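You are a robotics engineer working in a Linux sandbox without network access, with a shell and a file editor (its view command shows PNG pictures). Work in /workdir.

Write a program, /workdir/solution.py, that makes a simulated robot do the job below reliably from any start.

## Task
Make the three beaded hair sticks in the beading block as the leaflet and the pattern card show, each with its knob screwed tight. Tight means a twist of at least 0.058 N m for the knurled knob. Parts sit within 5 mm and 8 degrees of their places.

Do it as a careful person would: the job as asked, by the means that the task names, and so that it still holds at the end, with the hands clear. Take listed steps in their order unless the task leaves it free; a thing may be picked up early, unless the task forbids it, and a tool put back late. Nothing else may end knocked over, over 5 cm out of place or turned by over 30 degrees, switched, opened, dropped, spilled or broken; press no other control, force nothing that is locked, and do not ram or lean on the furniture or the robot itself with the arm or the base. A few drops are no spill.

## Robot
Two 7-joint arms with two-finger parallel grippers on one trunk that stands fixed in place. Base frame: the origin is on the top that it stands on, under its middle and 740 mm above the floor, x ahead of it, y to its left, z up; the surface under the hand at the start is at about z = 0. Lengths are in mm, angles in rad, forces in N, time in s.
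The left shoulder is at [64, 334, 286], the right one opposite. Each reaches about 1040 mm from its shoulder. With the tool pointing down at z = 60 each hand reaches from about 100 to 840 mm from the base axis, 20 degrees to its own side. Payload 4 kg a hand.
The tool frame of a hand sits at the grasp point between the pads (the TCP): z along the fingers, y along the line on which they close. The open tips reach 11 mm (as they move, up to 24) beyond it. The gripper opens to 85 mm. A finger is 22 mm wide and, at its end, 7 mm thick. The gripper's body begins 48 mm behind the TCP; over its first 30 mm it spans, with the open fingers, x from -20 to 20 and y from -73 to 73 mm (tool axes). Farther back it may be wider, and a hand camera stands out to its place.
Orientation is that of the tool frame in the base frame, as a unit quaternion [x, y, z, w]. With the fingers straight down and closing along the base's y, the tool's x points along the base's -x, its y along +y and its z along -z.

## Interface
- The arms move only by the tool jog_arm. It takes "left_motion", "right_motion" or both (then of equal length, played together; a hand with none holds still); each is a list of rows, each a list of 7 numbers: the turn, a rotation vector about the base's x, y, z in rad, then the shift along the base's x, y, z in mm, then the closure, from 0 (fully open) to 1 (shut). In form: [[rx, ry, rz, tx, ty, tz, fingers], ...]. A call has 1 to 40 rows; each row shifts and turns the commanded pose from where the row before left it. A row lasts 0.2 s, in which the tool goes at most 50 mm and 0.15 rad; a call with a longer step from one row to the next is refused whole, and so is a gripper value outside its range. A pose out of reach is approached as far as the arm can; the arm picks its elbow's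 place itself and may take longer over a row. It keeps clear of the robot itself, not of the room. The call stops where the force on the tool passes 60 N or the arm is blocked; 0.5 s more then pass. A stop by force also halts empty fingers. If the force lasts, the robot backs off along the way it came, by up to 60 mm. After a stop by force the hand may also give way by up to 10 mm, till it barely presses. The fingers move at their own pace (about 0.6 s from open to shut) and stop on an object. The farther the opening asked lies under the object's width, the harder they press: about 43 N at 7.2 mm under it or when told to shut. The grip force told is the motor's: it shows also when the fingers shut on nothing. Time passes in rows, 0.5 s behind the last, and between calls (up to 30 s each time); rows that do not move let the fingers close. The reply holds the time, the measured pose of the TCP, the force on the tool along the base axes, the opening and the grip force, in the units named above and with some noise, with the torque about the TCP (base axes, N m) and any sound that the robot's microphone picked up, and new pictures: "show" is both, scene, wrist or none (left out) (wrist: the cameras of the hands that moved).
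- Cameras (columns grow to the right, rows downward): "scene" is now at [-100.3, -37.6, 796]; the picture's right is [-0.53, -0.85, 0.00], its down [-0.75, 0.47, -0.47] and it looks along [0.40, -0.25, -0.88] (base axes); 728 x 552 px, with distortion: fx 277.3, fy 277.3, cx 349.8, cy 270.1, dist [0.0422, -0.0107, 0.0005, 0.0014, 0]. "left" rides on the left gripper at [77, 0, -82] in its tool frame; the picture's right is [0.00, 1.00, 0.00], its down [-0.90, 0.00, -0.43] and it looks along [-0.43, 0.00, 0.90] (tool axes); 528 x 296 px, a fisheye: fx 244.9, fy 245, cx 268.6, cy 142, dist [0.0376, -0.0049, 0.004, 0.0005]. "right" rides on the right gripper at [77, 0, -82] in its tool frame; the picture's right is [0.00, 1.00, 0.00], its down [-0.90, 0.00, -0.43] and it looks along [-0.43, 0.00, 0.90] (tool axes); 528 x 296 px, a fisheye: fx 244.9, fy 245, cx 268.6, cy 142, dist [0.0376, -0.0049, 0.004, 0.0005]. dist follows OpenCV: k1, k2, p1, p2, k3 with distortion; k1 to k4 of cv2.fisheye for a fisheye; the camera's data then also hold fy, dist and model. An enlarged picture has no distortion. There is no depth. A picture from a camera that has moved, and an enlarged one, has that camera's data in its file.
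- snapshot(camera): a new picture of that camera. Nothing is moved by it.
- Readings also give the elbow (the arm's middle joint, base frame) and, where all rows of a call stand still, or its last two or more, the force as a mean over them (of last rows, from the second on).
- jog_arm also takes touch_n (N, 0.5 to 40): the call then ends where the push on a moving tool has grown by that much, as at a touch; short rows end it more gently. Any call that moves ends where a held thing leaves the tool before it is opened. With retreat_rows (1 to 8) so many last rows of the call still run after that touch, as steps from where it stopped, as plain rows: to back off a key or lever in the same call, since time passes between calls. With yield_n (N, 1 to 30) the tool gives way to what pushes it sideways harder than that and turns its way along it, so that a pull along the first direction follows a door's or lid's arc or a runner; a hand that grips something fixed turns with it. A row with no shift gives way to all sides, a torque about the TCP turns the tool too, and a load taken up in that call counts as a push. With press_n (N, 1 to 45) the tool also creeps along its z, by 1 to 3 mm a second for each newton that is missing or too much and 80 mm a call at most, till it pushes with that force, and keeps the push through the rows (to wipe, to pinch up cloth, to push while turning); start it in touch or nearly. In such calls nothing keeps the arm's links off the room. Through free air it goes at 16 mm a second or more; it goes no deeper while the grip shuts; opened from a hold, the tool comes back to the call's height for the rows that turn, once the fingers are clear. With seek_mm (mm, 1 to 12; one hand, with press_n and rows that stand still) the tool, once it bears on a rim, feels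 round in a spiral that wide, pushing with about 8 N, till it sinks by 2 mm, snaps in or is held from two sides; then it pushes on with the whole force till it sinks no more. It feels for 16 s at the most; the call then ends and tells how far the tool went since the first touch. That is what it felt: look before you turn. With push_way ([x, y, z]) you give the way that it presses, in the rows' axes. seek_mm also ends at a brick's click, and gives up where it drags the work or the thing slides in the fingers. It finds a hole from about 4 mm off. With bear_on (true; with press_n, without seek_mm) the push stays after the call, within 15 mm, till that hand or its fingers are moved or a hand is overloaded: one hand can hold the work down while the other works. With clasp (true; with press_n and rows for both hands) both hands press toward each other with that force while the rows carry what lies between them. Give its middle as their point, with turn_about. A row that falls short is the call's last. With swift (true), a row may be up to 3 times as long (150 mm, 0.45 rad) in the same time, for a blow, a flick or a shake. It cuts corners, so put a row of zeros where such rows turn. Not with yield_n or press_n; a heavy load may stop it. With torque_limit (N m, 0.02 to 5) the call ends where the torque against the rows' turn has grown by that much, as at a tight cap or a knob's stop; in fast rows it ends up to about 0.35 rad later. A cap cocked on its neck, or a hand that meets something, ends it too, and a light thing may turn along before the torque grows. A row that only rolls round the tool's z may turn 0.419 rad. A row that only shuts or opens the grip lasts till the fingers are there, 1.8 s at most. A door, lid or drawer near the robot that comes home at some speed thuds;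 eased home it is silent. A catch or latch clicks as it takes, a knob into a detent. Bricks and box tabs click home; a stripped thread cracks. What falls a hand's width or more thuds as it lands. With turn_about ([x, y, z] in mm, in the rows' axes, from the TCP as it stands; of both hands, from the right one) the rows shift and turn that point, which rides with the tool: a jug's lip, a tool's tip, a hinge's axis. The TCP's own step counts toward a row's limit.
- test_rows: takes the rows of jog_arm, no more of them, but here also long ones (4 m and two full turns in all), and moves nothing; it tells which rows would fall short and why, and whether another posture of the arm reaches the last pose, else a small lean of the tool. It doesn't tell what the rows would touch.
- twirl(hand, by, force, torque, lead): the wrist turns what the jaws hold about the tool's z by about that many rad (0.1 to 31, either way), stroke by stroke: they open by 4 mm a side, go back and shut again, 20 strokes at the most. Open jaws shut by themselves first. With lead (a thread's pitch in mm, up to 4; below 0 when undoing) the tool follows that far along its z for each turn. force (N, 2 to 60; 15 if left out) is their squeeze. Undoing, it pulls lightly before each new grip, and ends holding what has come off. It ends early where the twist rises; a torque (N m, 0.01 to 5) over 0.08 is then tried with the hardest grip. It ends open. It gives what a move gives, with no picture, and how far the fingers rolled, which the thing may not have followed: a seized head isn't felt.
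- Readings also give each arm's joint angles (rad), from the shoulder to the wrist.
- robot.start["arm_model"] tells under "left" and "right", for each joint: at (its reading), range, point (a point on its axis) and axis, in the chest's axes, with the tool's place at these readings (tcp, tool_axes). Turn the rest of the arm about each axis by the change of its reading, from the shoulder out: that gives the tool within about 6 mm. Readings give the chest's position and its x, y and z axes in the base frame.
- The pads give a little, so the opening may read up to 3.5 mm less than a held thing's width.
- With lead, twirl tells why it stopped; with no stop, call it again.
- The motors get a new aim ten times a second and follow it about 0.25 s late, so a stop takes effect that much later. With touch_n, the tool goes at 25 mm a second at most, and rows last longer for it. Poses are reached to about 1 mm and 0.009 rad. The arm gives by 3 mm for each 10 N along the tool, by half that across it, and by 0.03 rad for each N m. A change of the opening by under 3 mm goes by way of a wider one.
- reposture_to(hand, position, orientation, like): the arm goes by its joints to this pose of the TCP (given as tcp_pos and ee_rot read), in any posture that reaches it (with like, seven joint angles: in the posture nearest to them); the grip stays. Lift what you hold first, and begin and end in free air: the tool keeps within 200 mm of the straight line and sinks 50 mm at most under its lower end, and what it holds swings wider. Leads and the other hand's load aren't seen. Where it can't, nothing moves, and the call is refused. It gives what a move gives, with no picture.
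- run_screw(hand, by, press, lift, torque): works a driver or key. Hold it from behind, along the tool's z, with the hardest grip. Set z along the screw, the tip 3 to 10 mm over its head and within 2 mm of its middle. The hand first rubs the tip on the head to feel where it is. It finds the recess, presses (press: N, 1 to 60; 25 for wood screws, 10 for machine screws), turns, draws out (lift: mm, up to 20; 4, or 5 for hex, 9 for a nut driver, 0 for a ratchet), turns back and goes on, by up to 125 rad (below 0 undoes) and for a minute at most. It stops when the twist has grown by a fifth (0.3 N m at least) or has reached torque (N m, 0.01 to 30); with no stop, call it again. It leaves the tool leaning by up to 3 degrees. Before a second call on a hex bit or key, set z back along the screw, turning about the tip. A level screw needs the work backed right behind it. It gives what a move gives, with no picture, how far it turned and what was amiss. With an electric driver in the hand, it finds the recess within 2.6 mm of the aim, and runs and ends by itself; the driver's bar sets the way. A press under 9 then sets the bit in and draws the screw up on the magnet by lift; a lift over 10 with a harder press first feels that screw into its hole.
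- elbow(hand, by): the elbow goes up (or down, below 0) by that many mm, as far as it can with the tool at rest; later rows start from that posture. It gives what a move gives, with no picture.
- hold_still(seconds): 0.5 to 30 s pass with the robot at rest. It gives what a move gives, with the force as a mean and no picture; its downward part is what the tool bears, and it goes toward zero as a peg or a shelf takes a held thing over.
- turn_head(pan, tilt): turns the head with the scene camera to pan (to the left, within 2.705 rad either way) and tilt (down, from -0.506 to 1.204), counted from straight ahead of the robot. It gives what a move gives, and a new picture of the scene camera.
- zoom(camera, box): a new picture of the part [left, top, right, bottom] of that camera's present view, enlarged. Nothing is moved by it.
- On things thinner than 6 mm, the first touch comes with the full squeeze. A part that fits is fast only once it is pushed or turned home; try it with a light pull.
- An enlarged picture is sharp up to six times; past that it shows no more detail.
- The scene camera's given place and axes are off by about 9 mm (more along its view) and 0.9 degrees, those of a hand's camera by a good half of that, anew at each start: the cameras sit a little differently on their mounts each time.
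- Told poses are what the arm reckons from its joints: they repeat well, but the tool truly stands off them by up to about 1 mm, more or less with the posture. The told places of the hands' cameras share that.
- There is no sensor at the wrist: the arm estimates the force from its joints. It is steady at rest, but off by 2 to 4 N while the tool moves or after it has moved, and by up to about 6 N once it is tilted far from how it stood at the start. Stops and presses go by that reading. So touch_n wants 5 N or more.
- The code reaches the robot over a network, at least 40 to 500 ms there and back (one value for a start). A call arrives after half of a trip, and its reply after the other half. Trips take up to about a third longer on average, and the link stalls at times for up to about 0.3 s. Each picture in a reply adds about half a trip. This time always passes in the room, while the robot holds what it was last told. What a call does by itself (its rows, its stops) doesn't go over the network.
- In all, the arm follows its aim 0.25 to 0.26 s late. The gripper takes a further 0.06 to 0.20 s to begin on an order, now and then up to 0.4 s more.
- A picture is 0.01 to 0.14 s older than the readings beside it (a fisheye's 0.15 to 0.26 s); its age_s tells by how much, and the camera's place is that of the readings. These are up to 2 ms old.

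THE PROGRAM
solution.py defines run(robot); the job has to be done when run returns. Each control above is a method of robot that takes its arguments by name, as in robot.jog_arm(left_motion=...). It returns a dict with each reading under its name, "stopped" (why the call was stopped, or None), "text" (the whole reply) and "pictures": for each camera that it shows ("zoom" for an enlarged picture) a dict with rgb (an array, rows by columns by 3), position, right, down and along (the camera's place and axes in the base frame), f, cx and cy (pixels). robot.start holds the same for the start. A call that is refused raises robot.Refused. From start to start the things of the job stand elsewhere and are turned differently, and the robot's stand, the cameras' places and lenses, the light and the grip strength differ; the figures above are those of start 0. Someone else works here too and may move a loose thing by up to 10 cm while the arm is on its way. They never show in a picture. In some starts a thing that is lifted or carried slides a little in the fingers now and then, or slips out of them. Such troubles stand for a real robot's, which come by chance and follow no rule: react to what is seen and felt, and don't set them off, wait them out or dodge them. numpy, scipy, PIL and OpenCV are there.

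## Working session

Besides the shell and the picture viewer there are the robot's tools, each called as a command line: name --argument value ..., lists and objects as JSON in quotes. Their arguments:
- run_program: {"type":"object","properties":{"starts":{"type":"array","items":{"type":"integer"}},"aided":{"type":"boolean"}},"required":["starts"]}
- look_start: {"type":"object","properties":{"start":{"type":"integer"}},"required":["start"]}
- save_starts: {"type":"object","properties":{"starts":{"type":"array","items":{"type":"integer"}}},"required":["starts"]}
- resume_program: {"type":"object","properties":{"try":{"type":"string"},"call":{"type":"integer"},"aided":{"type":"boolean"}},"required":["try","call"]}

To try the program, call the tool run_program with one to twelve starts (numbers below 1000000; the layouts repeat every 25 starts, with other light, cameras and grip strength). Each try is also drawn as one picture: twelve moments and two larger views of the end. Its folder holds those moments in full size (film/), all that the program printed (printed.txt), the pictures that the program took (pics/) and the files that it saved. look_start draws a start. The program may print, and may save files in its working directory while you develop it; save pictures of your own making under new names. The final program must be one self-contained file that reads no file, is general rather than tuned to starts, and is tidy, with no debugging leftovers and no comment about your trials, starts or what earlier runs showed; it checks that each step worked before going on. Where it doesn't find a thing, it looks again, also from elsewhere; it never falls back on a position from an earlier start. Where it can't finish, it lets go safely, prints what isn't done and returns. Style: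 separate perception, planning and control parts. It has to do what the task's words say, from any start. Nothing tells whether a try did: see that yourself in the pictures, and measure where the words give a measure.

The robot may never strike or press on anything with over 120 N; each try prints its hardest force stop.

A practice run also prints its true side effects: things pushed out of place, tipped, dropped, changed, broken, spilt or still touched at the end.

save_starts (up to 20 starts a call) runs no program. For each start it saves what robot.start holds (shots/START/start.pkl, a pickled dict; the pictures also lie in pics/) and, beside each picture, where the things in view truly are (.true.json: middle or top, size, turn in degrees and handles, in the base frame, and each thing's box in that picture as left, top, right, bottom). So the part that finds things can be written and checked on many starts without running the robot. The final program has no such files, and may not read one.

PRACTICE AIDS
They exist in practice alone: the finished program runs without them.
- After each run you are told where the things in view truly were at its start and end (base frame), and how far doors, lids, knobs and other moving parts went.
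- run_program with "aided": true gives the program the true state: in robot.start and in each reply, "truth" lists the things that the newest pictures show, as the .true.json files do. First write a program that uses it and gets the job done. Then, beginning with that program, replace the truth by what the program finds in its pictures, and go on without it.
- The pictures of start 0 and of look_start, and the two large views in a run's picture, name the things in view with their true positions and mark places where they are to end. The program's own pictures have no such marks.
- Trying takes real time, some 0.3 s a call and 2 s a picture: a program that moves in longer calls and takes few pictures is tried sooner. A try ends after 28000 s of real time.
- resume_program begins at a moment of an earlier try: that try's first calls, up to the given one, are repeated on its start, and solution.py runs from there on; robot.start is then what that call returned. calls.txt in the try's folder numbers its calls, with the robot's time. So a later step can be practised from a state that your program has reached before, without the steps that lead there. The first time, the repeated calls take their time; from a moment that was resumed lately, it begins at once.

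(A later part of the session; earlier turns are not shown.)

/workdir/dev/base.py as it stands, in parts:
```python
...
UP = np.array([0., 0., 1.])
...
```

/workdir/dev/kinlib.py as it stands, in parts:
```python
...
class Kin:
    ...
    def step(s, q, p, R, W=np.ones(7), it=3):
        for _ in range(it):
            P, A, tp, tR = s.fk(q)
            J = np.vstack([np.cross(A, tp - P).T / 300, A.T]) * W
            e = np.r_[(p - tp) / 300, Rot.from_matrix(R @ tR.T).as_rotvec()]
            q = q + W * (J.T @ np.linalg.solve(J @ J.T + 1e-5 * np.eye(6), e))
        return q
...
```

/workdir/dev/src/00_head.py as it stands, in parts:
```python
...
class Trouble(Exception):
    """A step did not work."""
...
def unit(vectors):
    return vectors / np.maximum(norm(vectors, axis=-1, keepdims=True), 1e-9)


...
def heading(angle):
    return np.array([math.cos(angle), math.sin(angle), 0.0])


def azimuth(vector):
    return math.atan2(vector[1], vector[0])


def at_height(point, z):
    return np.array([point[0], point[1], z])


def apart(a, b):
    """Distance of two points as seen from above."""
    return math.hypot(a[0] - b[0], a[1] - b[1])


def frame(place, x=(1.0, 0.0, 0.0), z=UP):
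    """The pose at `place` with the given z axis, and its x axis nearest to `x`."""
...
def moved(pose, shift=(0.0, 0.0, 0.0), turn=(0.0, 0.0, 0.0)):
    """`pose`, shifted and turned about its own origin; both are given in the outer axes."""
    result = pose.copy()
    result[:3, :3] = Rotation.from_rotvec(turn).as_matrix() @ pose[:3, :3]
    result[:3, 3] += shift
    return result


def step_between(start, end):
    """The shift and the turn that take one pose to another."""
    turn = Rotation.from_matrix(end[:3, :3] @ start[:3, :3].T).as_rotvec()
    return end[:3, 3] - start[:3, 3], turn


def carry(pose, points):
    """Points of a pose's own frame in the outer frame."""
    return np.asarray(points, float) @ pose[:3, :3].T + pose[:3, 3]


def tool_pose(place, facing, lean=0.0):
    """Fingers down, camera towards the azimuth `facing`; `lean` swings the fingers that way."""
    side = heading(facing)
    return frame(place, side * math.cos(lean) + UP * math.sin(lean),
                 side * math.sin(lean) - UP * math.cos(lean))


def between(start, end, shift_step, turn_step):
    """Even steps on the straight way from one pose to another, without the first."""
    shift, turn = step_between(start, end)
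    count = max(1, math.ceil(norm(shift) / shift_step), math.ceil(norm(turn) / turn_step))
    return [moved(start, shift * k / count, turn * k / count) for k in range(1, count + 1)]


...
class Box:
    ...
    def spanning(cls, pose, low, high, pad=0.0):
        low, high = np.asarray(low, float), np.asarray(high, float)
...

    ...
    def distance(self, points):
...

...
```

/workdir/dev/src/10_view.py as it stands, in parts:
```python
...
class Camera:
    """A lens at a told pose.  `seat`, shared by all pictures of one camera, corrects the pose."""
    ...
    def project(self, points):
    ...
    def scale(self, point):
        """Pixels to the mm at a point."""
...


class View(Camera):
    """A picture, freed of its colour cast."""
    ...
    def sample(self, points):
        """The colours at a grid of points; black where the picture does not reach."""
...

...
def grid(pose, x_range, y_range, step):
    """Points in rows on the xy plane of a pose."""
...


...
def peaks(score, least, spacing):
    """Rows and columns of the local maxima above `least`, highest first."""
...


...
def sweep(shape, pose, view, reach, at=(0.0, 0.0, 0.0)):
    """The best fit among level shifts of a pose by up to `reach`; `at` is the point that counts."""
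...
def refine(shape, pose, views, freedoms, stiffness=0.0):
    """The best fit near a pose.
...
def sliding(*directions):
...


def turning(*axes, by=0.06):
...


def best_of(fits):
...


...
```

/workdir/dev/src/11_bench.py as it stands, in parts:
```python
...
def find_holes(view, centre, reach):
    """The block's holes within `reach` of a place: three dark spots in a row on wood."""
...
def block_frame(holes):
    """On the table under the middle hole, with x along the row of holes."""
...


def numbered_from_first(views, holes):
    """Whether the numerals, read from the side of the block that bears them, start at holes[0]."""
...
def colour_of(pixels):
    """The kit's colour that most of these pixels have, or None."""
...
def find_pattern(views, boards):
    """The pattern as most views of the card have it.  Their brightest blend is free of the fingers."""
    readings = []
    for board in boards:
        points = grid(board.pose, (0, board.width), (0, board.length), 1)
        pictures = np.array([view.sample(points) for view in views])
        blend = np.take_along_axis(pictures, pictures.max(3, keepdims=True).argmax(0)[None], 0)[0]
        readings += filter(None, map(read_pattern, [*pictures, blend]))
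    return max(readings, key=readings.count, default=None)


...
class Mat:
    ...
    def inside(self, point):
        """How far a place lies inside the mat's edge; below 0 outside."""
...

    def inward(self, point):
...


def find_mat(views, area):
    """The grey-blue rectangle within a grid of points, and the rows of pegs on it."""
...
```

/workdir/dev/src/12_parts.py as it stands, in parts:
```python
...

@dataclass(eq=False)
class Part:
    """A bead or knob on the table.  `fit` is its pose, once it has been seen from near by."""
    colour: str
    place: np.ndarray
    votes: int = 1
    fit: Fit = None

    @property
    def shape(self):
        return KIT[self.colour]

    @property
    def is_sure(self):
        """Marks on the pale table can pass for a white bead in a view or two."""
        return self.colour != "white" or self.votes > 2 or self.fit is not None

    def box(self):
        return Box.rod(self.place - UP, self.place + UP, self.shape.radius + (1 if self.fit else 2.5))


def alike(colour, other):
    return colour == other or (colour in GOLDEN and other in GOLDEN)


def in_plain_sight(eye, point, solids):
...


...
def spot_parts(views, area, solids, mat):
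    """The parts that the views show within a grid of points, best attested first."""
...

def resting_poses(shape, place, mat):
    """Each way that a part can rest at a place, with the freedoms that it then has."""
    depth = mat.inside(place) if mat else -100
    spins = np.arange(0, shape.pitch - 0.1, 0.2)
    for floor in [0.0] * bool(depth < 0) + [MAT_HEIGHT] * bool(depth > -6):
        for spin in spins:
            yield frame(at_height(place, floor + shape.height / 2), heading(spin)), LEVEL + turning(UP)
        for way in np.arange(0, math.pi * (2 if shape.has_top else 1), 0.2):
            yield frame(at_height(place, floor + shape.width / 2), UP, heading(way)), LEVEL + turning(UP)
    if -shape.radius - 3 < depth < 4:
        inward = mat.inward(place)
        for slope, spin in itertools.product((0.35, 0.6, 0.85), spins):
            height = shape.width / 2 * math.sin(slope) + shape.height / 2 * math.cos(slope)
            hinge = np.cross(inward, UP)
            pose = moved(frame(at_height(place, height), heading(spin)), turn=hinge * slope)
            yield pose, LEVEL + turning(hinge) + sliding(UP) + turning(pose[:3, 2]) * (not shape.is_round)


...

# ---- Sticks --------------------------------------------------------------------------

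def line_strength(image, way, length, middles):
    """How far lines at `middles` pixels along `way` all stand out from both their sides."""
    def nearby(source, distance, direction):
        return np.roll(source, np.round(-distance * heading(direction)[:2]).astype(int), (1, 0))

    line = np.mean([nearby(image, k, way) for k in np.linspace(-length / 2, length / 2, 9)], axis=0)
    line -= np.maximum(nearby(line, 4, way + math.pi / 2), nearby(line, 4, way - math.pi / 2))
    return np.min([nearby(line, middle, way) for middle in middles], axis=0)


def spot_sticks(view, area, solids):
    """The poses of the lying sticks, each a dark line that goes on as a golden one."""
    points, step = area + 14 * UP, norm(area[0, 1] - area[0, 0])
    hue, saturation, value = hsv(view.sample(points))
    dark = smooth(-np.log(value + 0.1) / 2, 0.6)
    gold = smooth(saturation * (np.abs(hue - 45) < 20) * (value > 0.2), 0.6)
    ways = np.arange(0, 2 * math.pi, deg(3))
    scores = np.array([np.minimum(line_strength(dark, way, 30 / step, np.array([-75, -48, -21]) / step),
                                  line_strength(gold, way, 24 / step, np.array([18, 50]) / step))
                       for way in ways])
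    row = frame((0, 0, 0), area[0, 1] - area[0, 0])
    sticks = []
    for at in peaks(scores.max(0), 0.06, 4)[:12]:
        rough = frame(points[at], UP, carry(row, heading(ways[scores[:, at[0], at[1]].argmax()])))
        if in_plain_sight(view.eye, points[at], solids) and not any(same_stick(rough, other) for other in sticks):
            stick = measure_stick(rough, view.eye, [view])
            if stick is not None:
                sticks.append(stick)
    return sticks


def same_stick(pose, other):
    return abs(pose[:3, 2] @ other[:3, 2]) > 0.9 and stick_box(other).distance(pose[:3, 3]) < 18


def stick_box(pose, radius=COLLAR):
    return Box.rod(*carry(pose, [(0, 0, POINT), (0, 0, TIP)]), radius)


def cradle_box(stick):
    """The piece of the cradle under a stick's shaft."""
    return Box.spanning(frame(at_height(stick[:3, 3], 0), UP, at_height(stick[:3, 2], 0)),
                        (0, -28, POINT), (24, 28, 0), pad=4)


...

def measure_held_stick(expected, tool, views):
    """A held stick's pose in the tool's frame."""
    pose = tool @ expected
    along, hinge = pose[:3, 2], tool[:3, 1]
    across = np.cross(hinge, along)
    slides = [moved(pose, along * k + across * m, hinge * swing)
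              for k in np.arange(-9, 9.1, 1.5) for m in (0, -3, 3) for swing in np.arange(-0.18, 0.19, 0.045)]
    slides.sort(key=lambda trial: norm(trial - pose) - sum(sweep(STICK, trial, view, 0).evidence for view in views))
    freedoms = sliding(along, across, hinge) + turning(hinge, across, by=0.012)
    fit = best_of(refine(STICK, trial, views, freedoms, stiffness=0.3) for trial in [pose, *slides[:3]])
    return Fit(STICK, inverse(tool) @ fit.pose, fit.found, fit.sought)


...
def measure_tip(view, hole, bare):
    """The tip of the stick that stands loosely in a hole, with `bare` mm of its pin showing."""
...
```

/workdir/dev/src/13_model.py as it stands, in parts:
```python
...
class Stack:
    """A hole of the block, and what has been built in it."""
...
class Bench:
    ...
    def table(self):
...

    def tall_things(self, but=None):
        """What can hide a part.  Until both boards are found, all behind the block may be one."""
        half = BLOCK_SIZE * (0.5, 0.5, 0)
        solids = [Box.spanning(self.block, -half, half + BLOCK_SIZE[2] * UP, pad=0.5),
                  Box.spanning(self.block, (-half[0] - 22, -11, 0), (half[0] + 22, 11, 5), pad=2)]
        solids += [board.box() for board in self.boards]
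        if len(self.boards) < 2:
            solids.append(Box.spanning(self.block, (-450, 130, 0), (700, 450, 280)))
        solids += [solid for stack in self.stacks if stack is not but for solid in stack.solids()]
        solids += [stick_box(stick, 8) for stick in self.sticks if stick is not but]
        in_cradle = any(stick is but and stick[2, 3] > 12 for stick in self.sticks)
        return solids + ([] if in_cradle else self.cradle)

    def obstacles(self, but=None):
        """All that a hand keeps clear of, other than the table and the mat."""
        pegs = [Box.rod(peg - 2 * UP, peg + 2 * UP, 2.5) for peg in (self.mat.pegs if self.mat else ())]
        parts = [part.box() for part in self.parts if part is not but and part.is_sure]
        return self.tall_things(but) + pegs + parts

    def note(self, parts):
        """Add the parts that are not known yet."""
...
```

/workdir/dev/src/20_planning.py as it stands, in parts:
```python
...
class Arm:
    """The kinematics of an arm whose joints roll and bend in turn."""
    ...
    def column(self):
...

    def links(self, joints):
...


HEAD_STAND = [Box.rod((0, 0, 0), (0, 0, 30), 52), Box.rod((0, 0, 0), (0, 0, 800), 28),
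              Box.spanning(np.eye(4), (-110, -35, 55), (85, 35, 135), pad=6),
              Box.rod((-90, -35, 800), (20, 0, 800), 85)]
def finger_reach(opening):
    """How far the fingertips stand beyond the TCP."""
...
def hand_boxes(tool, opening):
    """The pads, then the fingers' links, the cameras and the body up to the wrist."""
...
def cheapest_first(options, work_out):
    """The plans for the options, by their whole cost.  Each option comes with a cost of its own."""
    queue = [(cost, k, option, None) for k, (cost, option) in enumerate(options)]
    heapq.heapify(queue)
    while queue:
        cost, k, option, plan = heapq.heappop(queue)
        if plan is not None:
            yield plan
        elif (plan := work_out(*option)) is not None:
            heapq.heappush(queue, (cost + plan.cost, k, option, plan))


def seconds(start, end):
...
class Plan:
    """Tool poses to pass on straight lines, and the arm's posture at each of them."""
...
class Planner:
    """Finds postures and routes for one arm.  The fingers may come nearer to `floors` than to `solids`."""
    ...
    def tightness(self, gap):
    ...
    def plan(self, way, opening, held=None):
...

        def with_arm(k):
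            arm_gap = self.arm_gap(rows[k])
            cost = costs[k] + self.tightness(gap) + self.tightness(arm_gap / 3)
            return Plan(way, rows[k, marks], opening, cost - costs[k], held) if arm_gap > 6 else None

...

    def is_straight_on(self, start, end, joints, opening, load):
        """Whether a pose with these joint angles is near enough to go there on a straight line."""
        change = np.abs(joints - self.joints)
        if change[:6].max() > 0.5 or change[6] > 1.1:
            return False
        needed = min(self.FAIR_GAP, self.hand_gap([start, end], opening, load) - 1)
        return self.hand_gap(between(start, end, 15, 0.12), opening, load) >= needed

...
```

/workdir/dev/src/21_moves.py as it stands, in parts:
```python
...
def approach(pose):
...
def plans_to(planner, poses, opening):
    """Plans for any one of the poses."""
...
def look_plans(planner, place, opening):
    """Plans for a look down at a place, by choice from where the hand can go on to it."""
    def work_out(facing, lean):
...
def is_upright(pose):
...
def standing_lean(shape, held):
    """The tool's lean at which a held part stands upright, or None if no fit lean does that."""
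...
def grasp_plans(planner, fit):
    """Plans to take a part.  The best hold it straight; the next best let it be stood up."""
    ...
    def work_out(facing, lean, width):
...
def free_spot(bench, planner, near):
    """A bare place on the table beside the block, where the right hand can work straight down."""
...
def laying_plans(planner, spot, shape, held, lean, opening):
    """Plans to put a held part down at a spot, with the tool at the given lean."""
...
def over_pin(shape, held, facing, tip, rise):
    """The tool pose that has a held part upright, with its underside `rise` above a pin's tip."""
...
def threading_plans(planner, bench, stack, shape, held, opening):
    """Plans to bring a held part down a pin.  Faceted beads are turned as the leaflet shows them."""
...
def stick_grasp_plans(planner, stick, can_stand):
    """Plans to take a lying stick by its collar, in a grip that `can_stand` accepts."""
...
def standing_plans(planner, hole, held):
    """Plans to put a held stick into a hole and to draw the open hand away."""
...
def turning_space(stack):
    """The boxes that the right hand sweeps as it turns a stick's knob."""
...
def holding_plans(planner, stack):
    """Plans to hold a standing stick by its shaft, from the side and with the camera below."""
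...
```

```bash
cd /workdir; python - <<'E'
p='dev/src/20_planning.py'; s=open(p).read()
s=s.replace('''        elif (plan := work_out(*option)) is not None:
            heapq.heappush(queue, (cost + plan.cost, k, option, plan))
''','''        elif (plan := work_out(*option)) is not None:
            plan.cost += cost
            heapq.heappush(queue, (plan.cost, k, option, plan))
''')
old=s[s.index('        def with_arm(k):'):s.index('    def is_straight_on')]
new='''        def with_arm(joints):
            arm_gap = self.arm_gap(joints)
            cost = self.tightness(gap) + self.tightness(arm_gap / 3)
            return Plan(way, joints[marks], opening, cost, held) if arm_gap > 6 else None

        return next(cheapest_first([(costs[k], (rows[k],)) for k in usable], with_arm), None)

'''
s=s.replace(old,new); open(p,'w').write(s)

p='dev/src/12_parts.py'; s=open(p).read()
old=s[s.index('def resting_poses('):s.index('# ---- Sticks')]
new='''def upright_poses(shape, place, floor):
    return [(frame(at_height(place, floor + shape.height / 2), heading(spin)), LEVEL + turning(UP))
            for spin in np.arange(0, shape.pitch - 0.1, 0.2)]


def resting_poses(shape, place, mat):
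    """Each way that a part can rest at a place, with the freedoms that it then has."""
    depth = mat.inside(place) if mat else -100
    for floor in [0.0] * bool(depth < 3) + [MAT_HEIGHT] * bool(depth > -6):
        yield from upright_poses(shape, place, floor)
        for way in np.arange(0, math.pi * (2 if shape.has_top else 1), 0.2):
            yield frame(at_height(place, floor + shape.width / 2), UP, heading(way)), LEVEL + turning(UP)
    if -shape.radius - 3 < depth < 4:
        hinge = np.cross(mat.inward(place), UP)
        for slope in (0.35, 0.6, 0.85):
            height = shape.width / 2 * math.sin(slope) + shape.height / 2 * (math.cos(slope) - 1)
            for pose, _ in upright_poses(shape, place, height):
                pose = moved(pose, turn=hinge * slope)
                yield pose, LEVEL + turning(hinge) + sliding(UP) + turning(pose[:3, 2]) * (not shape.is_round)


def locate(shape, guesses, views, reach):
    """The best fit to all views, from pairs of a rough pose and its freedoms."""
    rough = []
    for pose, freedoms in guesses:
        pose = sweep(shape, pose, views[-1], reach).pose
        rough.append((sum(sweep(shape, pose, view, 1).evidence for view in views), pose, freedoms))
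    rough.sort(key=lambda entry: -entry[0])
    return best_of(refine(shape, pose, views, freedoms) for _, pose, freedoms in rough[:5])


def colour_at(view, place, radius):
    disc = grid(frame(place, view.pose[:3, 0], view.eye - place), (-radius, radius), (-radius, radius), 0.5)
    return colour_of(view.sample(disc))


def is_shown(fit, colour, view, radius=6.0):
    """Whether a view has both the edges and the colour of a fit."""
    return sweep(fit.shape, fit.pose, view, 1).quality > 0.24 and alike(colour, colour_at(view, fit.place, radius))


def measure_part(part, views, mat):
    """The part's colour and pose from close views, or None if it is not at its place."""
    fits = {colour: locate(KIT[colour], resting_poses(KIT[colour], part.place, mat), views,
                           3 if part.fit else 8)
            for colour in KIT if alike(colour, part.colour)}
    colour = max(fits, key=lambda name: fits[name].evidence + 4 * (name == part.colour))
    return (colour, fits[colour]) if is_shown(fits[colour], colour, views[-1]) else None


def measure_held(shape, expected, tool, view):
    """A held part's pose in the tool's frame.  Between the pads it can only slide and swing."""
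    pose, hinge = tool @ expected, tool[:3, 1]
    ahead = unit(np.cross(hinge, pose[:3, 2]))

    def fit_with(swings, freedoms):
        slides = [moved(pose, ahead * k, hinge * swing) for k in np.arange(-7, 7.1, 0.5) for swing in swings]
        rough = max(slides, key=lambda trial: sweep(shape, trial, view, 0).evidence - 0.5 * norm(trial - pose))
        return refine(shape, rough, [view], sliding(ahead, hinge) + freedoms, stiffness=0.3)

    straight, swung = fit_with([0], []), fit_with(np.arange(-0.3, 0.31, 0.1), turning(hinge))
    fit = swung if swung.quality > straight.quality + 0.06 else straight
    return Fit(shape, inverse(tool) @ fit.pose, fit.found, fit.sought)


'''
s=s.replace(old,new)
old=s[s.index('    sticks = []\n    for at in peaks(scores.max(0)'):s.index('def measure_held_stick(')]
new='''    sticks = []
    for at in peaks(scores.max(0), 0.06, 4)[:12]:
        way = carry(row, heading(ways[scores[:, at[0], at[1]].argmax()]))
        stick = Stick(frame(points[at], UP, way), view.eye)
        if in_plain_sight(view.eye, points[at], solids) and not any(map(stick.is_near, sticks)):
            stick.pose = measure_stick(stick, [view])
            sticks += [stick] * (stick.pose is not None)
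    return sticks


def measure_stick(stick, views):
    """A lying stick's pose, in its cradle or on the table, or None if it is not there."""
    place, along = stick.pose[:3, 3], unit(at_height(stick.pose[:3, 2], 0))
    sight, across = place - stick.seen_from, np.cross(UP, along)
    guesses = []
    for height, slide, swing in itertools.product((20.0, COLLAR), (-4, 6, 16), np.arange(-0.06, 0.07, 0.03)):
        pose = moved(frame(place, UP, along), sight * (height - place[2]) / sight[2] + slide * along, swing * UP)
        guesses.append((pose, LEVEL + sliding(UP) + turning(UP, across, by=0.015)))
    fit = locate(STICK, guesses, views, 7)
    return fit.pose if is_shown(fit, "brass", views[-1], 3.5) else None


'''
s=s.replace(old,new)
s=s.replace('''def line_strength(''','''@dataclass(eq=False)
class Stick:
    """A lying stick.  Until it is seen from near by, its place is unsure along the line of sight."""
    pose: np.ndarray
    seen_from: np.ndarray

    def box(self):
        return stick_box(self.pose, 8)

    def is_near(self, other):
        return abs(self.pose[:3, 2] @ other.pose[:3, 2]) > 0.9 and other.box().distance(self.pose[:3, 3]) < 16

    def cradle(self):
        """The piece of the cradle under its shaft."""
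        on_table = frame(at_height(self.pose[:3, 3], 0), UP, at_height(self.pose[:3, 2], 0))
        return Box.spanning(on_table, (0, -28, POINT), (24, 28, 0), pad=4)


def stick_box(pose, radius=COLLAR):
    return Box.rod(*carry(pose, [(0, 0, POINT), (0, 0, TIP)]), radius)


def line_strength(''')
open(p,'w').write(s)

p='dev/src/13_model.py'; s=open(p).read()
old=s[s.index('        solids += [stick_box(stick, 8)'):s.index('    def obstacles')]
new='''        solids += [stick.box() for stick in self.sticks if stick is not but]
        return solids + ([] if but in self.sticks and self.in_cradle(but) else self.cradle)

    def in_cradle(self, stick):
        return any(box.distance(carry(stick.pose, (0, 0, POINT / 2))) < 0 for box in self.cradle)

'''
s=s.replace(old,new); open(p,'w').write(s)
E
cat > dev/src/30_control.py <<'E'


# ======================================================================================
# Control
# ======================================================================================

class Blocked(Trouble):
    """The robot will not go a planned way."""


class Hand:
    """One arm with its gripper and its camera."""
    WIDEST = 85.0

    def __init__(self, robot, side):
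        self.robot, self.side = robot, side
        self.arm = Arm(robot.start, side)
        self.closure = 0.0
        self.load = None
        self._read(robot.start)
        self.aim = self.pose
        self.seat = np.eye(4)
        self.lens = robot.start["pictures"][side]
        self.mount = inverse(self.pose) @ Camera(self.lens, self.seat).told

    def _read(self, reply):
        self.pose = np.eye(4)
        self.pose[:3, :3] = Rotation.from_quat(reply[f"{self.side}_ee_rot"]).as_matrix()
        self.pose[:3, 3] = reply[f"{self.side}_tcp_pos"]
        self.joints = np.array(reply[f"{self.side}_joint angles"])
        self.opening = reply[f"{self.side}_opening"]
        self.settled = False
        return reply["stopped"]

    def solids(self):
        """The arm as it stands, for the other one to keep clear of."""
        solids = [self.arm.column(), *self.arm.links(self.joints), *hand_boxes(self.pose, self.opening)]
        if self.load is not None:
            solids.append(Box(self.pose @ self.load.pose, self.load.half, self.load.pad))
        return solids

    # ---- Moving ----

    def rows_to(self, goals, step, turn=0.14):
        poses = [self.aim]
        for goal in goals:
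            poses += between(poses[-1], goal, step, turn)
        return [[*turn, *shift, self.closure] for shift, turn in map(step_between, poses, poses[1:])]

    def jog(self, rows, **options):
        """Play rows, and give the reason if they were stopped."""
        rows = np.array(rows, float)
        stopped = self._read(self.robot.jog_arm(**{f"{self.side}_motion": rows.tolist()}, **options))
        self.closure, passed = rows[-1, 6], [self.aim]
        for row in rows:
            passed.append(moved(passed[-1], row[3:6], row[:3]))
        self.aim = passed[-1]
        shift, turn = step_between(self.aim, self.pose)
        if stopped or norm(shift) > 2.5 or norm(turn) > 0.03:
            self.aim = self.pose
        return stopped

    def glide(self, *goals, step=45.0):
        """Straight through free air."""
        rows = self.rows_to(goals, step)
        for first in range(0, len(rows), 40):
            if stopped := self.jog(rows[first:first + 40]):
                raise Trouble(f"the {self.side} hand was stopped: {stopped}")
        if norm(self.pose[:3, 3] - goals[-1][:3, 3]) > 5:
            raise Blocked(f"the {self.side} hand fell short")

    def line_up(self, goal):
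        """Straight to a pose, and once more by what is still missing."""
        self.glide(goal, step=20)
        missing = goal[:3, 3] - self.pose[:3, 3]
        if norm(missing[:2]) > 0.45:
            self.glide(moved(self.aim, 0.8 * at_height(missing, 0)))

    def feel_to(self, goal, step, force):
        """Straight on until the tool touches something; give how much of the way is left."""
        start = self.aim
        way = goal[:3, 3] - start[:3, 3]
        stopped = self.jog(self.rows_to([goal], max(step, norm(way) / 39)), touch_n=force)
        left = (goal[:3, 3] - self.pose[:3, 3]) @ unit(way)
        if stopped and "row's line" in stopped:
            self.aim = moved(goal, -left * unit(way))
        self.check_load()
        return left

    def can_go(self, way):
        rows = np.array(self.rows_to(way, 1000, 3)).tolist()
        return "short" not in self.robot.test_rows(**{f"{self.side}_motion": rows})["text"]

    def swing(self, route, goal):
        """By the joints through the postures of a route, the last of which is at `goal`."""
        for joints, pose in zip(route, [*self.arm.place(route)[2][:-1], goal]):
            try:
                stopped = self._read(self.robot.reposture_to(
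                    hand=self.side, position=pose[:3, 3].tolist(), like=joints.tolist(),
                    orientation=Rotation.from_matrix(pose[:3, :3]).as_quat().tolist()))
            except self.robot.Refused as refusal:
                raise Blocked(f"the {self.side} arm finds no way: {refusal}") from refusal
            self.aim = self.pose if stopped else pose
            if stopped:
                raise Trouble(f"the {self.side} hand was stopped: {stopped}")

    # ---- Gripping ----

    def closure_for(self, opening):
        return 1 - min(opening, self.WIDEST) / self.WIDEST

    def open_to(self, opening):
        if abs(self.closure_for(opening) - self.closure) * self.WIDEST > 0.5:
            self.jog([[0, 0, 0, 0, 0, 0, self.closure_for(opening)]])
        self.load = None

    def grip(self, least, most):
        """Shut the fingers, and tell whether they stopped on something of that width."""
        self.jog([[0, 0, 0, 0, 0, 0, 1]])
        return least - 3.5 < self.opening < most + 1.5

    def check_load(self):
        if self.load is not None and self.opening < 3:
            self.load = None
            raise Trouble(f"something slipped out of the {self.side} hand")

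    def wait(self):
        self._read(self.robot.hold_still(seconds=0.5))

    # ---- Looking ----

    def _picture(self, control, name, **arguments):
        if not self.settled:
            time.sleep(0.35)
            self.settled = True
        return View(control(camera=self.side, **arguments)["pictures"][name], self.seat)

    def look(self):
        return self._picture(self.robot.snapshot, self.side)

    def enlarge(self, centre, side):
        size = np.array(self.lens["rgb"].shape[1::-1])
        side = int(np.clip(side, size[0] / 6, size[1]))
        corner = np.clip(np.subtract(centre, side / 2), 0, size - side).astype(int)
        return self._picture(self.robot.zoom, "zoom", box=[*corner.tolist(), *(corner + side).tolist()])

    def close_up(self, points, margin):
        """An enlarged view of the points, with a margin in mm around them."""
        camera = Camera(self.lens, self.seat, self.pose @ self.mount)
        points = np.atleast_2d(points)
        pixels, spare = camera.project(points), margin * np.array([[camera.scale(point)] for point in points])
        low, high = (pixels - spare).min(0), (pixels + spare).max(0)
        return self.enlarge((low + high) / 2, max(high - low))

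    def scan(self):
        """The wide view, and its upper middle enlarged in two halves."""
        height, width = self.lens["rgb"].shape[:2]
        return [self.look(), *(self.enlarge((width * part, 0), 0.64 * height) for part in (0.34, 0.66))]

    def pose_in(self, view):
        """The tool's pose at the time of a picture."""
        return view.told @ inverse(self.mount)


class Station:
    """The robot at its bench: it takes either hand along planned ways, clear of all that is known."""

    def __init__(self, robot):
        self.robot = robot
        self.left, self.right = Hand(robot, "left"), Hand(robot, "right")
        self.bench = None
        self.shunned = []

    def planner(self, hand, but=None):
        """A planner for which all is in the way but one thing."""
        bench, other = self.bench, self.left if hand is self.right else self.right
        behind = carry(inverse(bench.block), self.left.arm.shoulder)[1] + 120
        walls = [Box.spanning(bench.block, (-1500, behind, 0), (1500, 1500, 2000)),
                 Box.spanning(bench.block, (bench.SPAN[0][1] + 10, -1500, 0), (1500, 1500, 2000))]
        solids = [*bench.obstacles(but), *HEAD_STAND, *walls, hand.arm.column(), *other.solids()]
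        floors = [bench.table()]
        if bench.mat:
            is_beside = isinstance(but, Part) and bench.mat.inside(but.place) < -but.shape.radius - 1
            (solids if is_beside else floors).append(bench.mat.box)
        return Planner(hand.arm, hand.joints, solids, floors)

    def shun(self, plan):
        """Keep from trying the like of a plan that has just failed."""
        self.shunned.append(plan.way[-1])

    def is_shunned(self, plan):
        steps = (step_between(pose, plan.way[-1]) for pose in self.shunned)
        return any(norm(shift) < 25 and norm(turn) < 0.3 for shift, turn in steps)

    def reach(self, hand, plans, stage=0, but=None):
        """Take a hand to that stage of the first plan which the robot accepts, and give the plan."""
        for plan in itertools.islice(itertools.filterfalse(self.is_shunned, plans), 8):
            try:
                self._enter(hand, plan, stage, but)
                return plan
            except Blocked:
                hand.check_load()
        raise Blocked(f"the {hand.side} hand has no way to where it is needed")

    def _enter(self, hand, plan, stage, but):
        opening = hand.opening if hand.load else max(hand.opening, plan.opening)
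        first = stage
        if not self.planner(hand, but).is_straight_on(hand.aim, plan.way[stage], plan.joints[stage], opening, hand.load):
            route = self.planner(hand).route(plan.joints[0], hand.opening, hand.load)
            if route is None:
                raise Blocked("no route")
            hand.swing(route, plan.way[0])
            first = 1
        if plan.way[first:] and not hand.can_go(plan.way[first:]):
            raise Blocked("out of reach")
        if hand.load is None:
            hand.open_to(plan.opening)
        if first <= stage:
            hand.glide(*plan.way[first:stage + 1])
        hand.check_load()

    def go_to(self, hand, *stations, opening=Hand.WIDEST):
        """Take a hand to one of some stations, each given as for Bench.pose; tell whether it got there."""
        poses = [self.bench.pose(*station) for station in stations]
        try:
            self.reach(hand, plans_to(self.planner(hand), poses, opening))
        except Blocked:
            return False
        return True
E
cat > dev/src/40_survey.py <<'E'


# ======================================================================================
# The job
# ======================================================================================

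class Survey:
    """Looks the bench over.  Its stations are tool poses about the block: x, y, z, facing, lean."""
    BOARD_STATIONS = [(370, -90, 340, -90, -20), (190, -90, 340, -90, -20), (10, -90, 340, -90, -20)]
    TABLE_STATIONS = [(20, -150, 330, -90), (370, -150, 330, -90), (370, 20, 330, 90), (20, 20, 330, 90)]
    STICK_STATION = (-130, 10, 330, 0)
    HOLE_STATIONS = {"right": [(10, 0, 200, 90), (0, 0, 130, 90), (20, 0, 150, 0), (10, -10, 130, -80),
                               (20, -30, 200, -80)],
                     "left": [(-60, 10, 190, -55), (-60, 10, 170, 0, 20), (-40, 0, 130, 0, 45), (-30, 10, 150, 55, 10)]}
    SHIFTS = [(0, 0, 0), (60, -30, 20), (-50, -50, 40)]
    REST = {"left": [(-380, 290, 430, 0), (-450, 250, 450, 0)],
            "right": [(90, -150, 200, -90, -35), (120, -150, 240, -90, -30)]}

    def __init__(self, station):
        self.station = station
        self.left, self.right = station.left, station.right

    @property
    def bench(self):
        return self.station.bench

    def visit(self, hand, stations, shift=(0, 0, 0)):
        """Go to each station that can be reached, and pause there."""
        for station in stations:
            if self.station.go_to(hand, (*np.add(station[:3], shift), *station[3:])):
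                yield station

    def rest(self, hand):
        if not self.station.go_to(hand, *self.REST[hand.side], opening=60):
            raise Trouble(f"the {hand.side} hand cannot get out of the way")

    def run(self):
        """Find everything, and read the pattern."""
        self.station.bench = Bench(block_frame(self.find_block()))
        for hand in (self.left, self.right):
            hand.glide(moved(hand.aim, np.clip(380 - hand.aim[2, 3], 0, 80) * UP))
        self.rest(self.left)
        board_views = self.find_boards()
        views = [view for _ in self.visit(self.right, self.TABLE_STATIONS) for view in self.right.scan()]
        holes = self.calibrate(self.right, views[-3])
        self.bench.block = block_frame(holes)
        if len(boards := find_boards(board_views)) == 2:
            self.bench.boards = boards
        if not numbered_from_first([view for view in board_views + views if view.fisheye], holes):
            holes = holes[::-1]
        self.bench.stacks = [Stack(at_height(hole, BLOCK_SIZE[2]), wanted)
                             for hole, wanted in zip(holes, self.read_card(board_views))]
        self.rest(self.right)
        stick_views = [self.left.look() for _ in self.visit(self.left, [self.STICK_STATION])]
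        self.calibrate(self.left)
        self.note_sticks(stick_views + views)
        self.bench.cradle = [stick.cradle() for stick in self.bench.sticks]
        self.note_parts(views)

    def find_block(self):
        robot, ahead = self.station.robot, (400, -100)
        pictures = itertools.chain(
            robot.start["pictures"].values(),
            (robot.turn_head(pan=pan, tilt=tilt)["pictures"]["scene"] for tilt in (1.1, 0.8) for pan in (-0.8, -0.2, 0.4)))
        for picture in pictures:
            if (holes := find_holes(View(picture, np.eye(4)), ahead, 650)) is not None:
                return holes
        raise Trouble("the beading block is not to be seen")

    def find_boards(self):
        views = []
        for shift in self.SHIFTS:
            views += [self.right.look() for _ in self.visit(self.right, self.BOARD_STATIONS[::-1], shift)]
            self.bench.boards = find_boards(views)
            if len(self.bench.boards) == 2:
                return views
        raise Trouble("the leaflet and the pattern card are not both to be seen")

    def read_card(self, views):
        for shift in [*self.SHIFTS, None]:
            if pattern := find_pattern(views, self.bench.boards):
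                return pattern
            if shift:
                views = [view for _ in self.visit(self.right, self.BOARD_STATIONS, shift) for view in self.right.scan()]
        raise Trouble("the pattern card cannot be read")

    def calibrate(self, hand, overview=None):
        """Find how the hand's camera sits, from the block's holes; give the holes."""
        row = np.array([(x, 0, BLOCK_SIZE[2]) for x in (-HOLE_SPACING, 0, HOLE_SPACING)])
        if overview and (holes := find_holes(overview, self.bench.block[:3, 3], 170)) is not None:
            self.bench.block = block_frame(holes)
        holes, views = carry(self.bench.block, row), []
        for shift in self.SHIFTS:
            for _ in self.visit(hand, self.HOLE_STATIONS[hand.side], np.multiply(shift, 0.4)):
                views.append(hand.look())
                if len(views) == 1 and (nearer := find_holes(views[0], holes[1], 150)) is not None:
                    holes = nearer
            if (found := calibrate(views, holes)) is not None:
                return found
        raise Trouble(f"the {hand.side} camera does not make out the block's holes")

    def note_sticks(self, views):
        bench = self.bench
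        bench.sticks = []
        for view in (view for view in views if view.fisheye):
            if len(bench.sticks) >= sum(not stack.standing for stack in bench.stacks):
                break
            solids = [board.box() for board in bench.boards] + [box for stack in bench.stacks for box in stack.solids()]
            bench.sticks += [stick for stick in spot_sticks(view, bench.area(2), solids)
                             if not any(map(stick.is_near, bench.sticks))]

    def hiding_things(self):
        return [*self.bench.tall_things(), *HEAD_STAND, self.left.arm.column(), self.right.arm.column()]

    def note_parts(self, views):
        bench = self.bench
        bench.mat = bench.mat or find_mat([view for view in views if view.fisheye], bench.area(1.5))
        parts = spot_parts(views, bench.area(1.5), self.hiding_things(), bench.mat)
        bench.parts = [part for part in parts if part.votes > 1 or part.is_sure]

    def note_parts_around(self, views, place, reach):
        area = grid(frame(at_height(place, 0)), (-reach, reach), (-reach, reach), 1.5)
        self.bench.note(part for part in spot_parts(views, area, self.hiding_things(), self.bench.mat)
                        if part.is_sure or part.votes > 1)

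    def search(self, round_number):
        """Look the whole table over again, from other places each round."""
        shift = self.SHIFTS[round_number % len(self.SHIFTS)]
        views = [view for _ in self.visit(self.right, self.TABLE_STATIONS, shift) for view in self.right.scan()]
        self.note_sticks(views)
        self.note_parts(views)
E
cat > dev/src/41_job.py <<'E'


def persist(station, step, tries):
    """Do a step, and again in other ways for as long as it runs into trouble."""
    station.shunned.clear()
    for attempt in range(1, tries + 1):
        try:
            return step()
        except Trouble as trouble:
            if attempt == tries:
                raise
            print(f"trying again: {trouble}")
            for hand in (station.left, station.right):
                if hand.load is not None:
                    hand.wait()
                    hand.load = hand.load if hand.opening > 3 else None
    return None


def pick_up(station, hand, plan, widths, load):
    """From the near stage of a plan: go in, grip, and come out again.  Gives the thing's pose in the tool."""
    hover, near, grip = plan.way
    try:
        short = hand.feel_to(grip, 5, 8)
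        if short > 2.5:
            short = hand.feel_to(grip, 2, 6)
        if short > 2.5:
            station.shun(plan)
            raise Trouble("something is in the way of the fingers")
        if not hand.grip(*widths):
            hand.open_to(plan.opening)
            raise Trouble("the fingers did not shut on what they went for")
        off = carry(inverse(hand.pose), grip[:3, 3]) * (1, 0, 1)
        hand.load = load
        return moved(plan.held, off)
    finally:
        hand.glide(near, hover, step=30)


class Sticks:
    """The left hand's work: it takes a stick by the collar and stands it in a hole."""

    def __init__(self, station, survey):
        self.station, self.survey, self.hand = station, survey, station.left
        self.held = self.taken_from = None
        self.searches = 0

    def stand(self, stack):
        if self.hand.load is None:
            self.take(stack)
        self.insert(stack)

    def choose(self):
        bench = self.station.bench
        if not bench.sticks:
            self.survey.rest(self.hand)
            self.survey.search(self.searches)
            self.survey.rest(self.station.right)
            self.searches += 1
        if not bench.sticks:
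            raise Trouble("no stick is to be seen")
        return min(bench.sticks, key=lambda stick: apart(stick.pose[:3, 3], self.station.right.arm.shoulder))

    def take(self, stack):
        station, hand, stick = self.station, self.hand, self.choose()
        inserting = station.planner(hand, stick)

        @functools.lru_cache(maxsize=None)
        def can_stand_at(swing):
            held = frame((-7, 0, 16), (0, 1, 0), (math.cos(swing), 0, math.sin(swing)))
            return next(standing_plans(inserting, stack.hole, held), None) is not None

        def plans():
            return stick_grasp_plans(station.planner(hand, stick), stick.pose,
                                     lambda held: can_stand_at(round(math.asin(held[2, 2]), 1)))

        views = []
        for stage in (0, 1):
            station.reach(hand, plans(), stage, stick)
            views.append(hand.close_up(carry(stick.pose, [(0, 0, POINT * (1 - 0.6 * stage)), (0, 0, TIP)]), 15))
            if (pose := measure_stick(stick, views)) is None:
                station.bench.sticks.remove(stick)
                raise Trouble("the stick is not where it was")
            stick.pose, stick.seen_from = pose, views[-1].eye
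        plan = station.reach(hand, plans(), 1, stick)
        try:
            self.held = pick_up(station, hand, plan, (2 * COLLAR, 2 * COLLAR), stick_box(plan.held))
        finally:
            if hand.load is not None:
                station.bench.sticks.remove(stick)
                self.taken_from = stick.pose

    def insert(self, stack):
        station, hand = self.station, self.hand
        self.survey.rest(station.right)
        for nudge in [(0, 0, 0), (0, 0, 0), (3, 0, 0), (-3, 0, 0), (0, 3, 0), (0, -3, 0)]:
            station.reach(hand, standing_plans(station.planner(hand), stack.hole, self.held), 1)
            self.measure()
            plan = station.reach(hand, standing_plans(station.planner(hand), stack.hole + nudge, self.held), 1)
            _, above, seated, away = plan.way
            try:
                left = hand.feel_to(moved(seated, 10 * UP), 3.5, 10) + 10
                if left < HOLE_DEPTH - 15:
                    left = hand.feel_to(seated, 1.5, 10)
                if left < 7:
                    hand.open_to(plan.opening)
                    stack.standing = True
                    hand.glide(away, step=20)
                    return
            finally:
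                if not stack.standing:
                    hand.glide(above, step=20)
        raise Trouble("the stick does not go into its hole")

    def measure(self):
        """Find how the stick sits in the fingers, from the hand's own camera and from the side."""
        hand = self.hand
        own = hand.look()
        ends = carry(hand.pose @ self.held, [(0, 0, POINT), (0, 0, TIP)])
        fit = measure_held_stick(self.held, hand.pose_in(own), [own, self.station.right.close_up(ends, 25)])
        if fit.quality > 0.25:
            self.held, hand.load = fit.pose, stick_box(fit.pose)

    def put_back(self):
        grip = moved(self.taken_from @ inverse(self.held), UP)
        plan = self.station.planner(self.hand, None).plan(approach(grip)[:2], 28.0)
        self.station.reach(self.hand, filter(None, [plan]), 1)
        self.hand.feel_to(grip, 3, 8)
        self.hand.open_to(28.0)
        self.hand.glide(plan.way[0])


class Parts:
    """The right hand's work on the table: it fetches a bead or knob so that it stands upright in the fingers."""

    def __init__(self, station, survey):
        self.station, self.survey, self.hand = station, survey, station.right
        self.colour = self.held = None
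        self.searches = 0

    def fetch(self, colour):
        """A part that lies, leans or can be taken only at a slant is first stood on a free spot."""
        if self.hand.load is not None:
            self.put_down()
        for _ in range(4):
            part = self.choose(colour)
            self.take(part)
            if is_upright(part.fit.pose) and abs(self.held[2, 2]) > 0.995:
                return
            self.put_down()
        raise Trouble(f"a {colour} part will not stand upright")

    def choose(self, colour):
        bench = self.station.bench
        if all(part.colour != colour for part in bench.parts):
            self.survey.search(self.searches)
            self.searches += 1
        same = [part for part in bench.parts if alike(part.colour, colour) and (part.colour == colour or not part.fit)]
        if not same:
            raise Trouble(f"no {colour} part is to be seen")
        return max(same, key=lambda part: (part.colour == colour, part.votes))

    def examine(self, part, plan, views):
        """Add a close view of a part, and bring its pose up to date."""
        bench, wanted = self.station.bench, part.colour
        views.append(self.hand.close_up(part.place, 25))
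        found = measure_part(part, views, bench.mat)
        if found is None:
            bench.parts.remove(part)
            self.hand.glide(plan.way[0])
            self.survey.note_parts_around([self.hand.look(), self.hand.close_up(part.place, 125)], part.place, 140)
            if any(apart(other.place, part.place) < 8 for other in bench.parts):
                self.station.shun(plan)
            raise Trouble(f"the {wanted} part is not where it was")
        part.colour, part.fit = found
        part.place = part.fit.place
        self.survey.note_parts_around(views[-1:], part.place, 60)
        if part.colour != wanted:
            raise Trouble(f"the part is {part.colour}, not {wanted}")

    def take(self, part):
        station, hand, views = self.station, self.hand, []
        plan = station.reach(hand, look_plans(station.planner(hand, part), part.place, 28.0), 0, part)
        for _ in range(2):
            self.examine(part, plan, views)
            plan = station.reach(hand, grasp_plans(station.planner(hand, part), part.fit), 1, part)
        shape, centre = part.shape, plan.held[:3, 3]
        load = Box.rod(centre - UP, centre + UP, shape.radius)
        try:
            self.held = pick_up(station, hand, plan, (min(shape.width, plan.opening - 12), plan.opening - 7), load)
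            self.colour = part.colour
        finally:
            if hand.load is not None:
                station.bench.parts.remove(part)

    def put_down(self):
        station, hand, shape = self.station, self.hand, KIT[self.colour]
        planner = station.planner(hand)
        spot = free_spot(station.bench, planner, hand.pose[:3, 3])
        lean = standing_lean(shape, self.held)
        if lean is None:
            lean = math.atan2(hand.pose[2, 0], -hand.pose[2, 2])
        plan = station.reach(hand, laying_plans(planner, spot, shape, self.held, lean, hand.opening + 12), 1)
        try:
            hand.feel_to(plan.way[2], 2, 6)
            hand.open_to(plan.opening)
            station.bench.parts.append(Part(self.colour, spot + shape.height / 2 * UP, votes=100))
        finally:
            hand.glide(plan.way[0], step=25)
E
cat > dev/src/42_build.py <<'E'


class Threading:
    """The right hand's work on a stick: it brings a bead or a knob down the pin."""
    NUDGES = [(0, 0), (0, 0), (1.1, 0), (-1.1, 0), (0, 0), (0, 1.1), (0, -1.1)]

    def __init__(self, station, survey, parts):
        self.station, self.survey, self.parts, self.hand = station, survey, parts, station.right

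    def come_over(self, stack, stage):
        shape, station = KIT[self.parts.colour], self.station
        plans = threading_plans(station.planner(self.hand, stack), station.bench, stack, shape,
                                self.parts.held, self.hand.opening + 9)
        return station.reach(self.hand, plans, stage, stack)

    def sight(self, stack, facing):
        """Bring the held part's pose up to date, and give the pin's tip, both from one picture."""
        hand, parts, shape = self.hand, self.parts, KIT[self.parts.colour]
        for rise in (CLEARANCE, CLEARANCE + 10):
            hand.glide(over_pin(shape, parts.held, facing, stack.tip - 4 * heading(facing), rise))
            view = hand.close_up([stack.tip, carry(hand.pose, parts.held[:3, 3])], 12)
            fit = measure_held(shape, parts.held, hand.pose_in(view), view)
            if fit.quality > 0.3:
                parts.held = fit.pose
            if abs(parts.held[2, 2]) < math.cos(0.3):
                raise Trouble(f"the {parts.colour} part sits askew in the fingers")
            if (tip := measure_tip(view, stack.hole, stack.bare)) is not None:
                return tip
        raise Trouble("the pin's tip is not to be seen")

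    def put_on(self, stack, plan, enough):
        """Get the held part onto the pin: `enough` mm lower than where it would rest on the tip.

        Such a rest on the tip shows how high the part really sits in the fingers.
        """
        hand, parts, shape = self.hand, self.parts, KIT[self.parts.colour]
        facing, has_touched = azimuth(plan.way[1][:3, 0]), False

        def sunk(pose):
            return stack.tip[2] + shape.height / 2 - carry(pose, parts.held[:3, 3])[2]

        depth = sunk(plan.way[2])
        try:
            for nudge in self.NUDGES:
                tip = self.sight(stack, facing) + carry(frame((0, 0, 0), heading(facing)), (*nudge, 0))
                hand.line_up(over_pin(shape, parts.held, facing, tip, 5))
                bottom = moved(hand.aim, -(depth + 5) * UP)
                hand.feel_to(bottom, 1.0 if shape is KNOB else 2.2, 6)
                if sunk(hand.pose) > enough:
                    if shape is not KNOB and depth - sunk(hand.pose) > 8:
                        hand.feel_to(bottom, 2.2, 8)
                    return
                if sunk(hand.pose) < 0 or not has_touched:
                    parts.held = moved(parts.held, sunk(hand.pose) * hand.pose[2, :3])
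                has_touched = True
                hand.glide(moved(hand.aim, 12 * UP))
            raise Trouble(f"the {parts.colour} part does not go onto the pin")
        except Trouble:
            self.station.shun(plan)
            self.rise(plan)
            raise

    def rise(self, plan, stage=0):
        self.hand.glide(moved(self.hand.aim, (plan.way[stage][2, 3] - self.hand.aim[2, 3]) * UP), step=25)

    def add_bead(self, stack):
        colour = stack.wanted[stack.beads]
        self.parts.fetch(colour)
        plan = self.come_over(stack, 0)
        self.put_on(stack, plan, enough=6)
        self.hand.open_to(plan.opening)
        stack.beads += 1
        self.rise(plan)
        if not self.is_on_top(stack, colour) and self.is_left_over(colour):
            stack.beads -= 1
            raise Trouble(f"the {colour} bead is not on its stick")

    def is_on_top(self, stack, colour):
        shape = KIT[colour]
        floor = stack.tip[2] - stack.bare - (0 if shape is KNOB else shape.height)
        view = self.hand.close_up(at_height(stack.hole, floor + shape.height / 2), 20)
        return is_shown(locate(shape, upright_poses(shape, stack.hole, floor), [view], 8), colour, view)

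    def is_left_over(self, colour):
        """Whether the table holds more beads of a colour than it did without this one."""
        def count():
            return sum(part.colour == colour and part.is_sure for part in self.station.bench.parts)

        before = count()
        self.survey.search(0)
        return count() > before


class Screwing:
    """Both hands' work: the left holds the stick, which would spin in its hole, and the right turns the knob."""
    ROLL, ROWS, STROKES = 0.41, 12, 8
    TWIST = 1.55 * TIGHT

    def __init__(self, station, survey, threading):
        self.station, self.survey, self.threading = station, survey, threading
        self.parts, self.turner, self.holder = threading.parts, station.right, station.left
        self.started = set()

    def add_knob(self, stack):
        self.survey.rest(self.holder)
        if stack not in self.started:
            self.parts.fetch("brass")
        plan = self.threading.come_over(stack, 0)
        planner = self.station.planner(self.holder, stack)
        planner.solids += turning_space(stack)
        hold = self.station.reach(self.holder, holding_plans(planner, stack))
        self.threading.put_on(stack, plan, enough=1.8)
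        try:
            self.turner.glide(moved(self.turner.aim, at_height(stack.hole - self.knob(), 0)), step=1.5)
            self.hold(hold)
            self.run_down(stack)
            self.tighten()
            stack.tight = True
        finally:
            self.threading.rise(plan)
            self.holder.open_to(hold.opening)
            self.holder.glide(hold.way[0], step=20)

    def knob(self):
        return carry(self.turner.pose, self.parts.held[:3, 3])

    def hold(self, plan):
        if self.holder.feel_to(plan.way[1], 5, 10) > 5 or not self.holder.grip(7, 7):
            self.station.shun(plan)
            raise Trouble("the left hand has no hold of the stick")

    def run_down(self, stack):
        """Spin the knob down its thread with a grip so light that it slips once the knob is seated."""
        hand, knob = self.turner, self.knob()
        for _ in range(max(1, round((hand.joints[6] + 2) / 0.14))):
            pass
        start = hand.aim
        turns = np.arange(0.14, max(hand.joints[6] + 2, 1), 0.14)
        hand.glide(*(frame(knob, heading(-turn)) @ frame(-knob - turn / (2 * math.pi) * THREAD_PITCH * UP) @ start
                     for turn in turns * 0.999))
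        loose, light = hand.closure_for(KNOB.width + 5), hand.closure_for(KNOB.width - 2.4)
        hand.open_to(KNOB.width + 5)
        top = stack.tip[2] - stack.bare
        hand.glide(tool_pose(at_height(knob, top + finger_reach(KNOB.width) + 3), azimuth(hand.aim[:3, 0])))
        lead = self.ROLL / (2 * math.pi) * THREAD_PITCH
        stroke = ([[0, 0, self.ROLL, 0, 0, lead, loose]] * self.ROWS + [[0, 0, 0, 0, 0, 0, light]]
                  + [[0, 0, -self.ROLL, 0, 0, -lead, light]] * self.ROWS + [[0, 0, 0, 0, 0, 0, loose]])
        for _ in range(self.STROKES):
            if stopped := hand.jog(stroke):
                raise Trouble(f"the right hand was stopped: {stopped}")

    def tighten(self):
        hand = self.turner
        for _ in range(10):
            reply = hand.twirl(by=4, force=25, torque=self.TWIST, lead=THREAD_PITCH)
            if reply and "twist" in reply:
                return
        raise Trouble("the knob does not get tight")
E
python - <<'E'
exec(open('/workdir/dev/lib.py').read())
E
```

```text
(no output)
```

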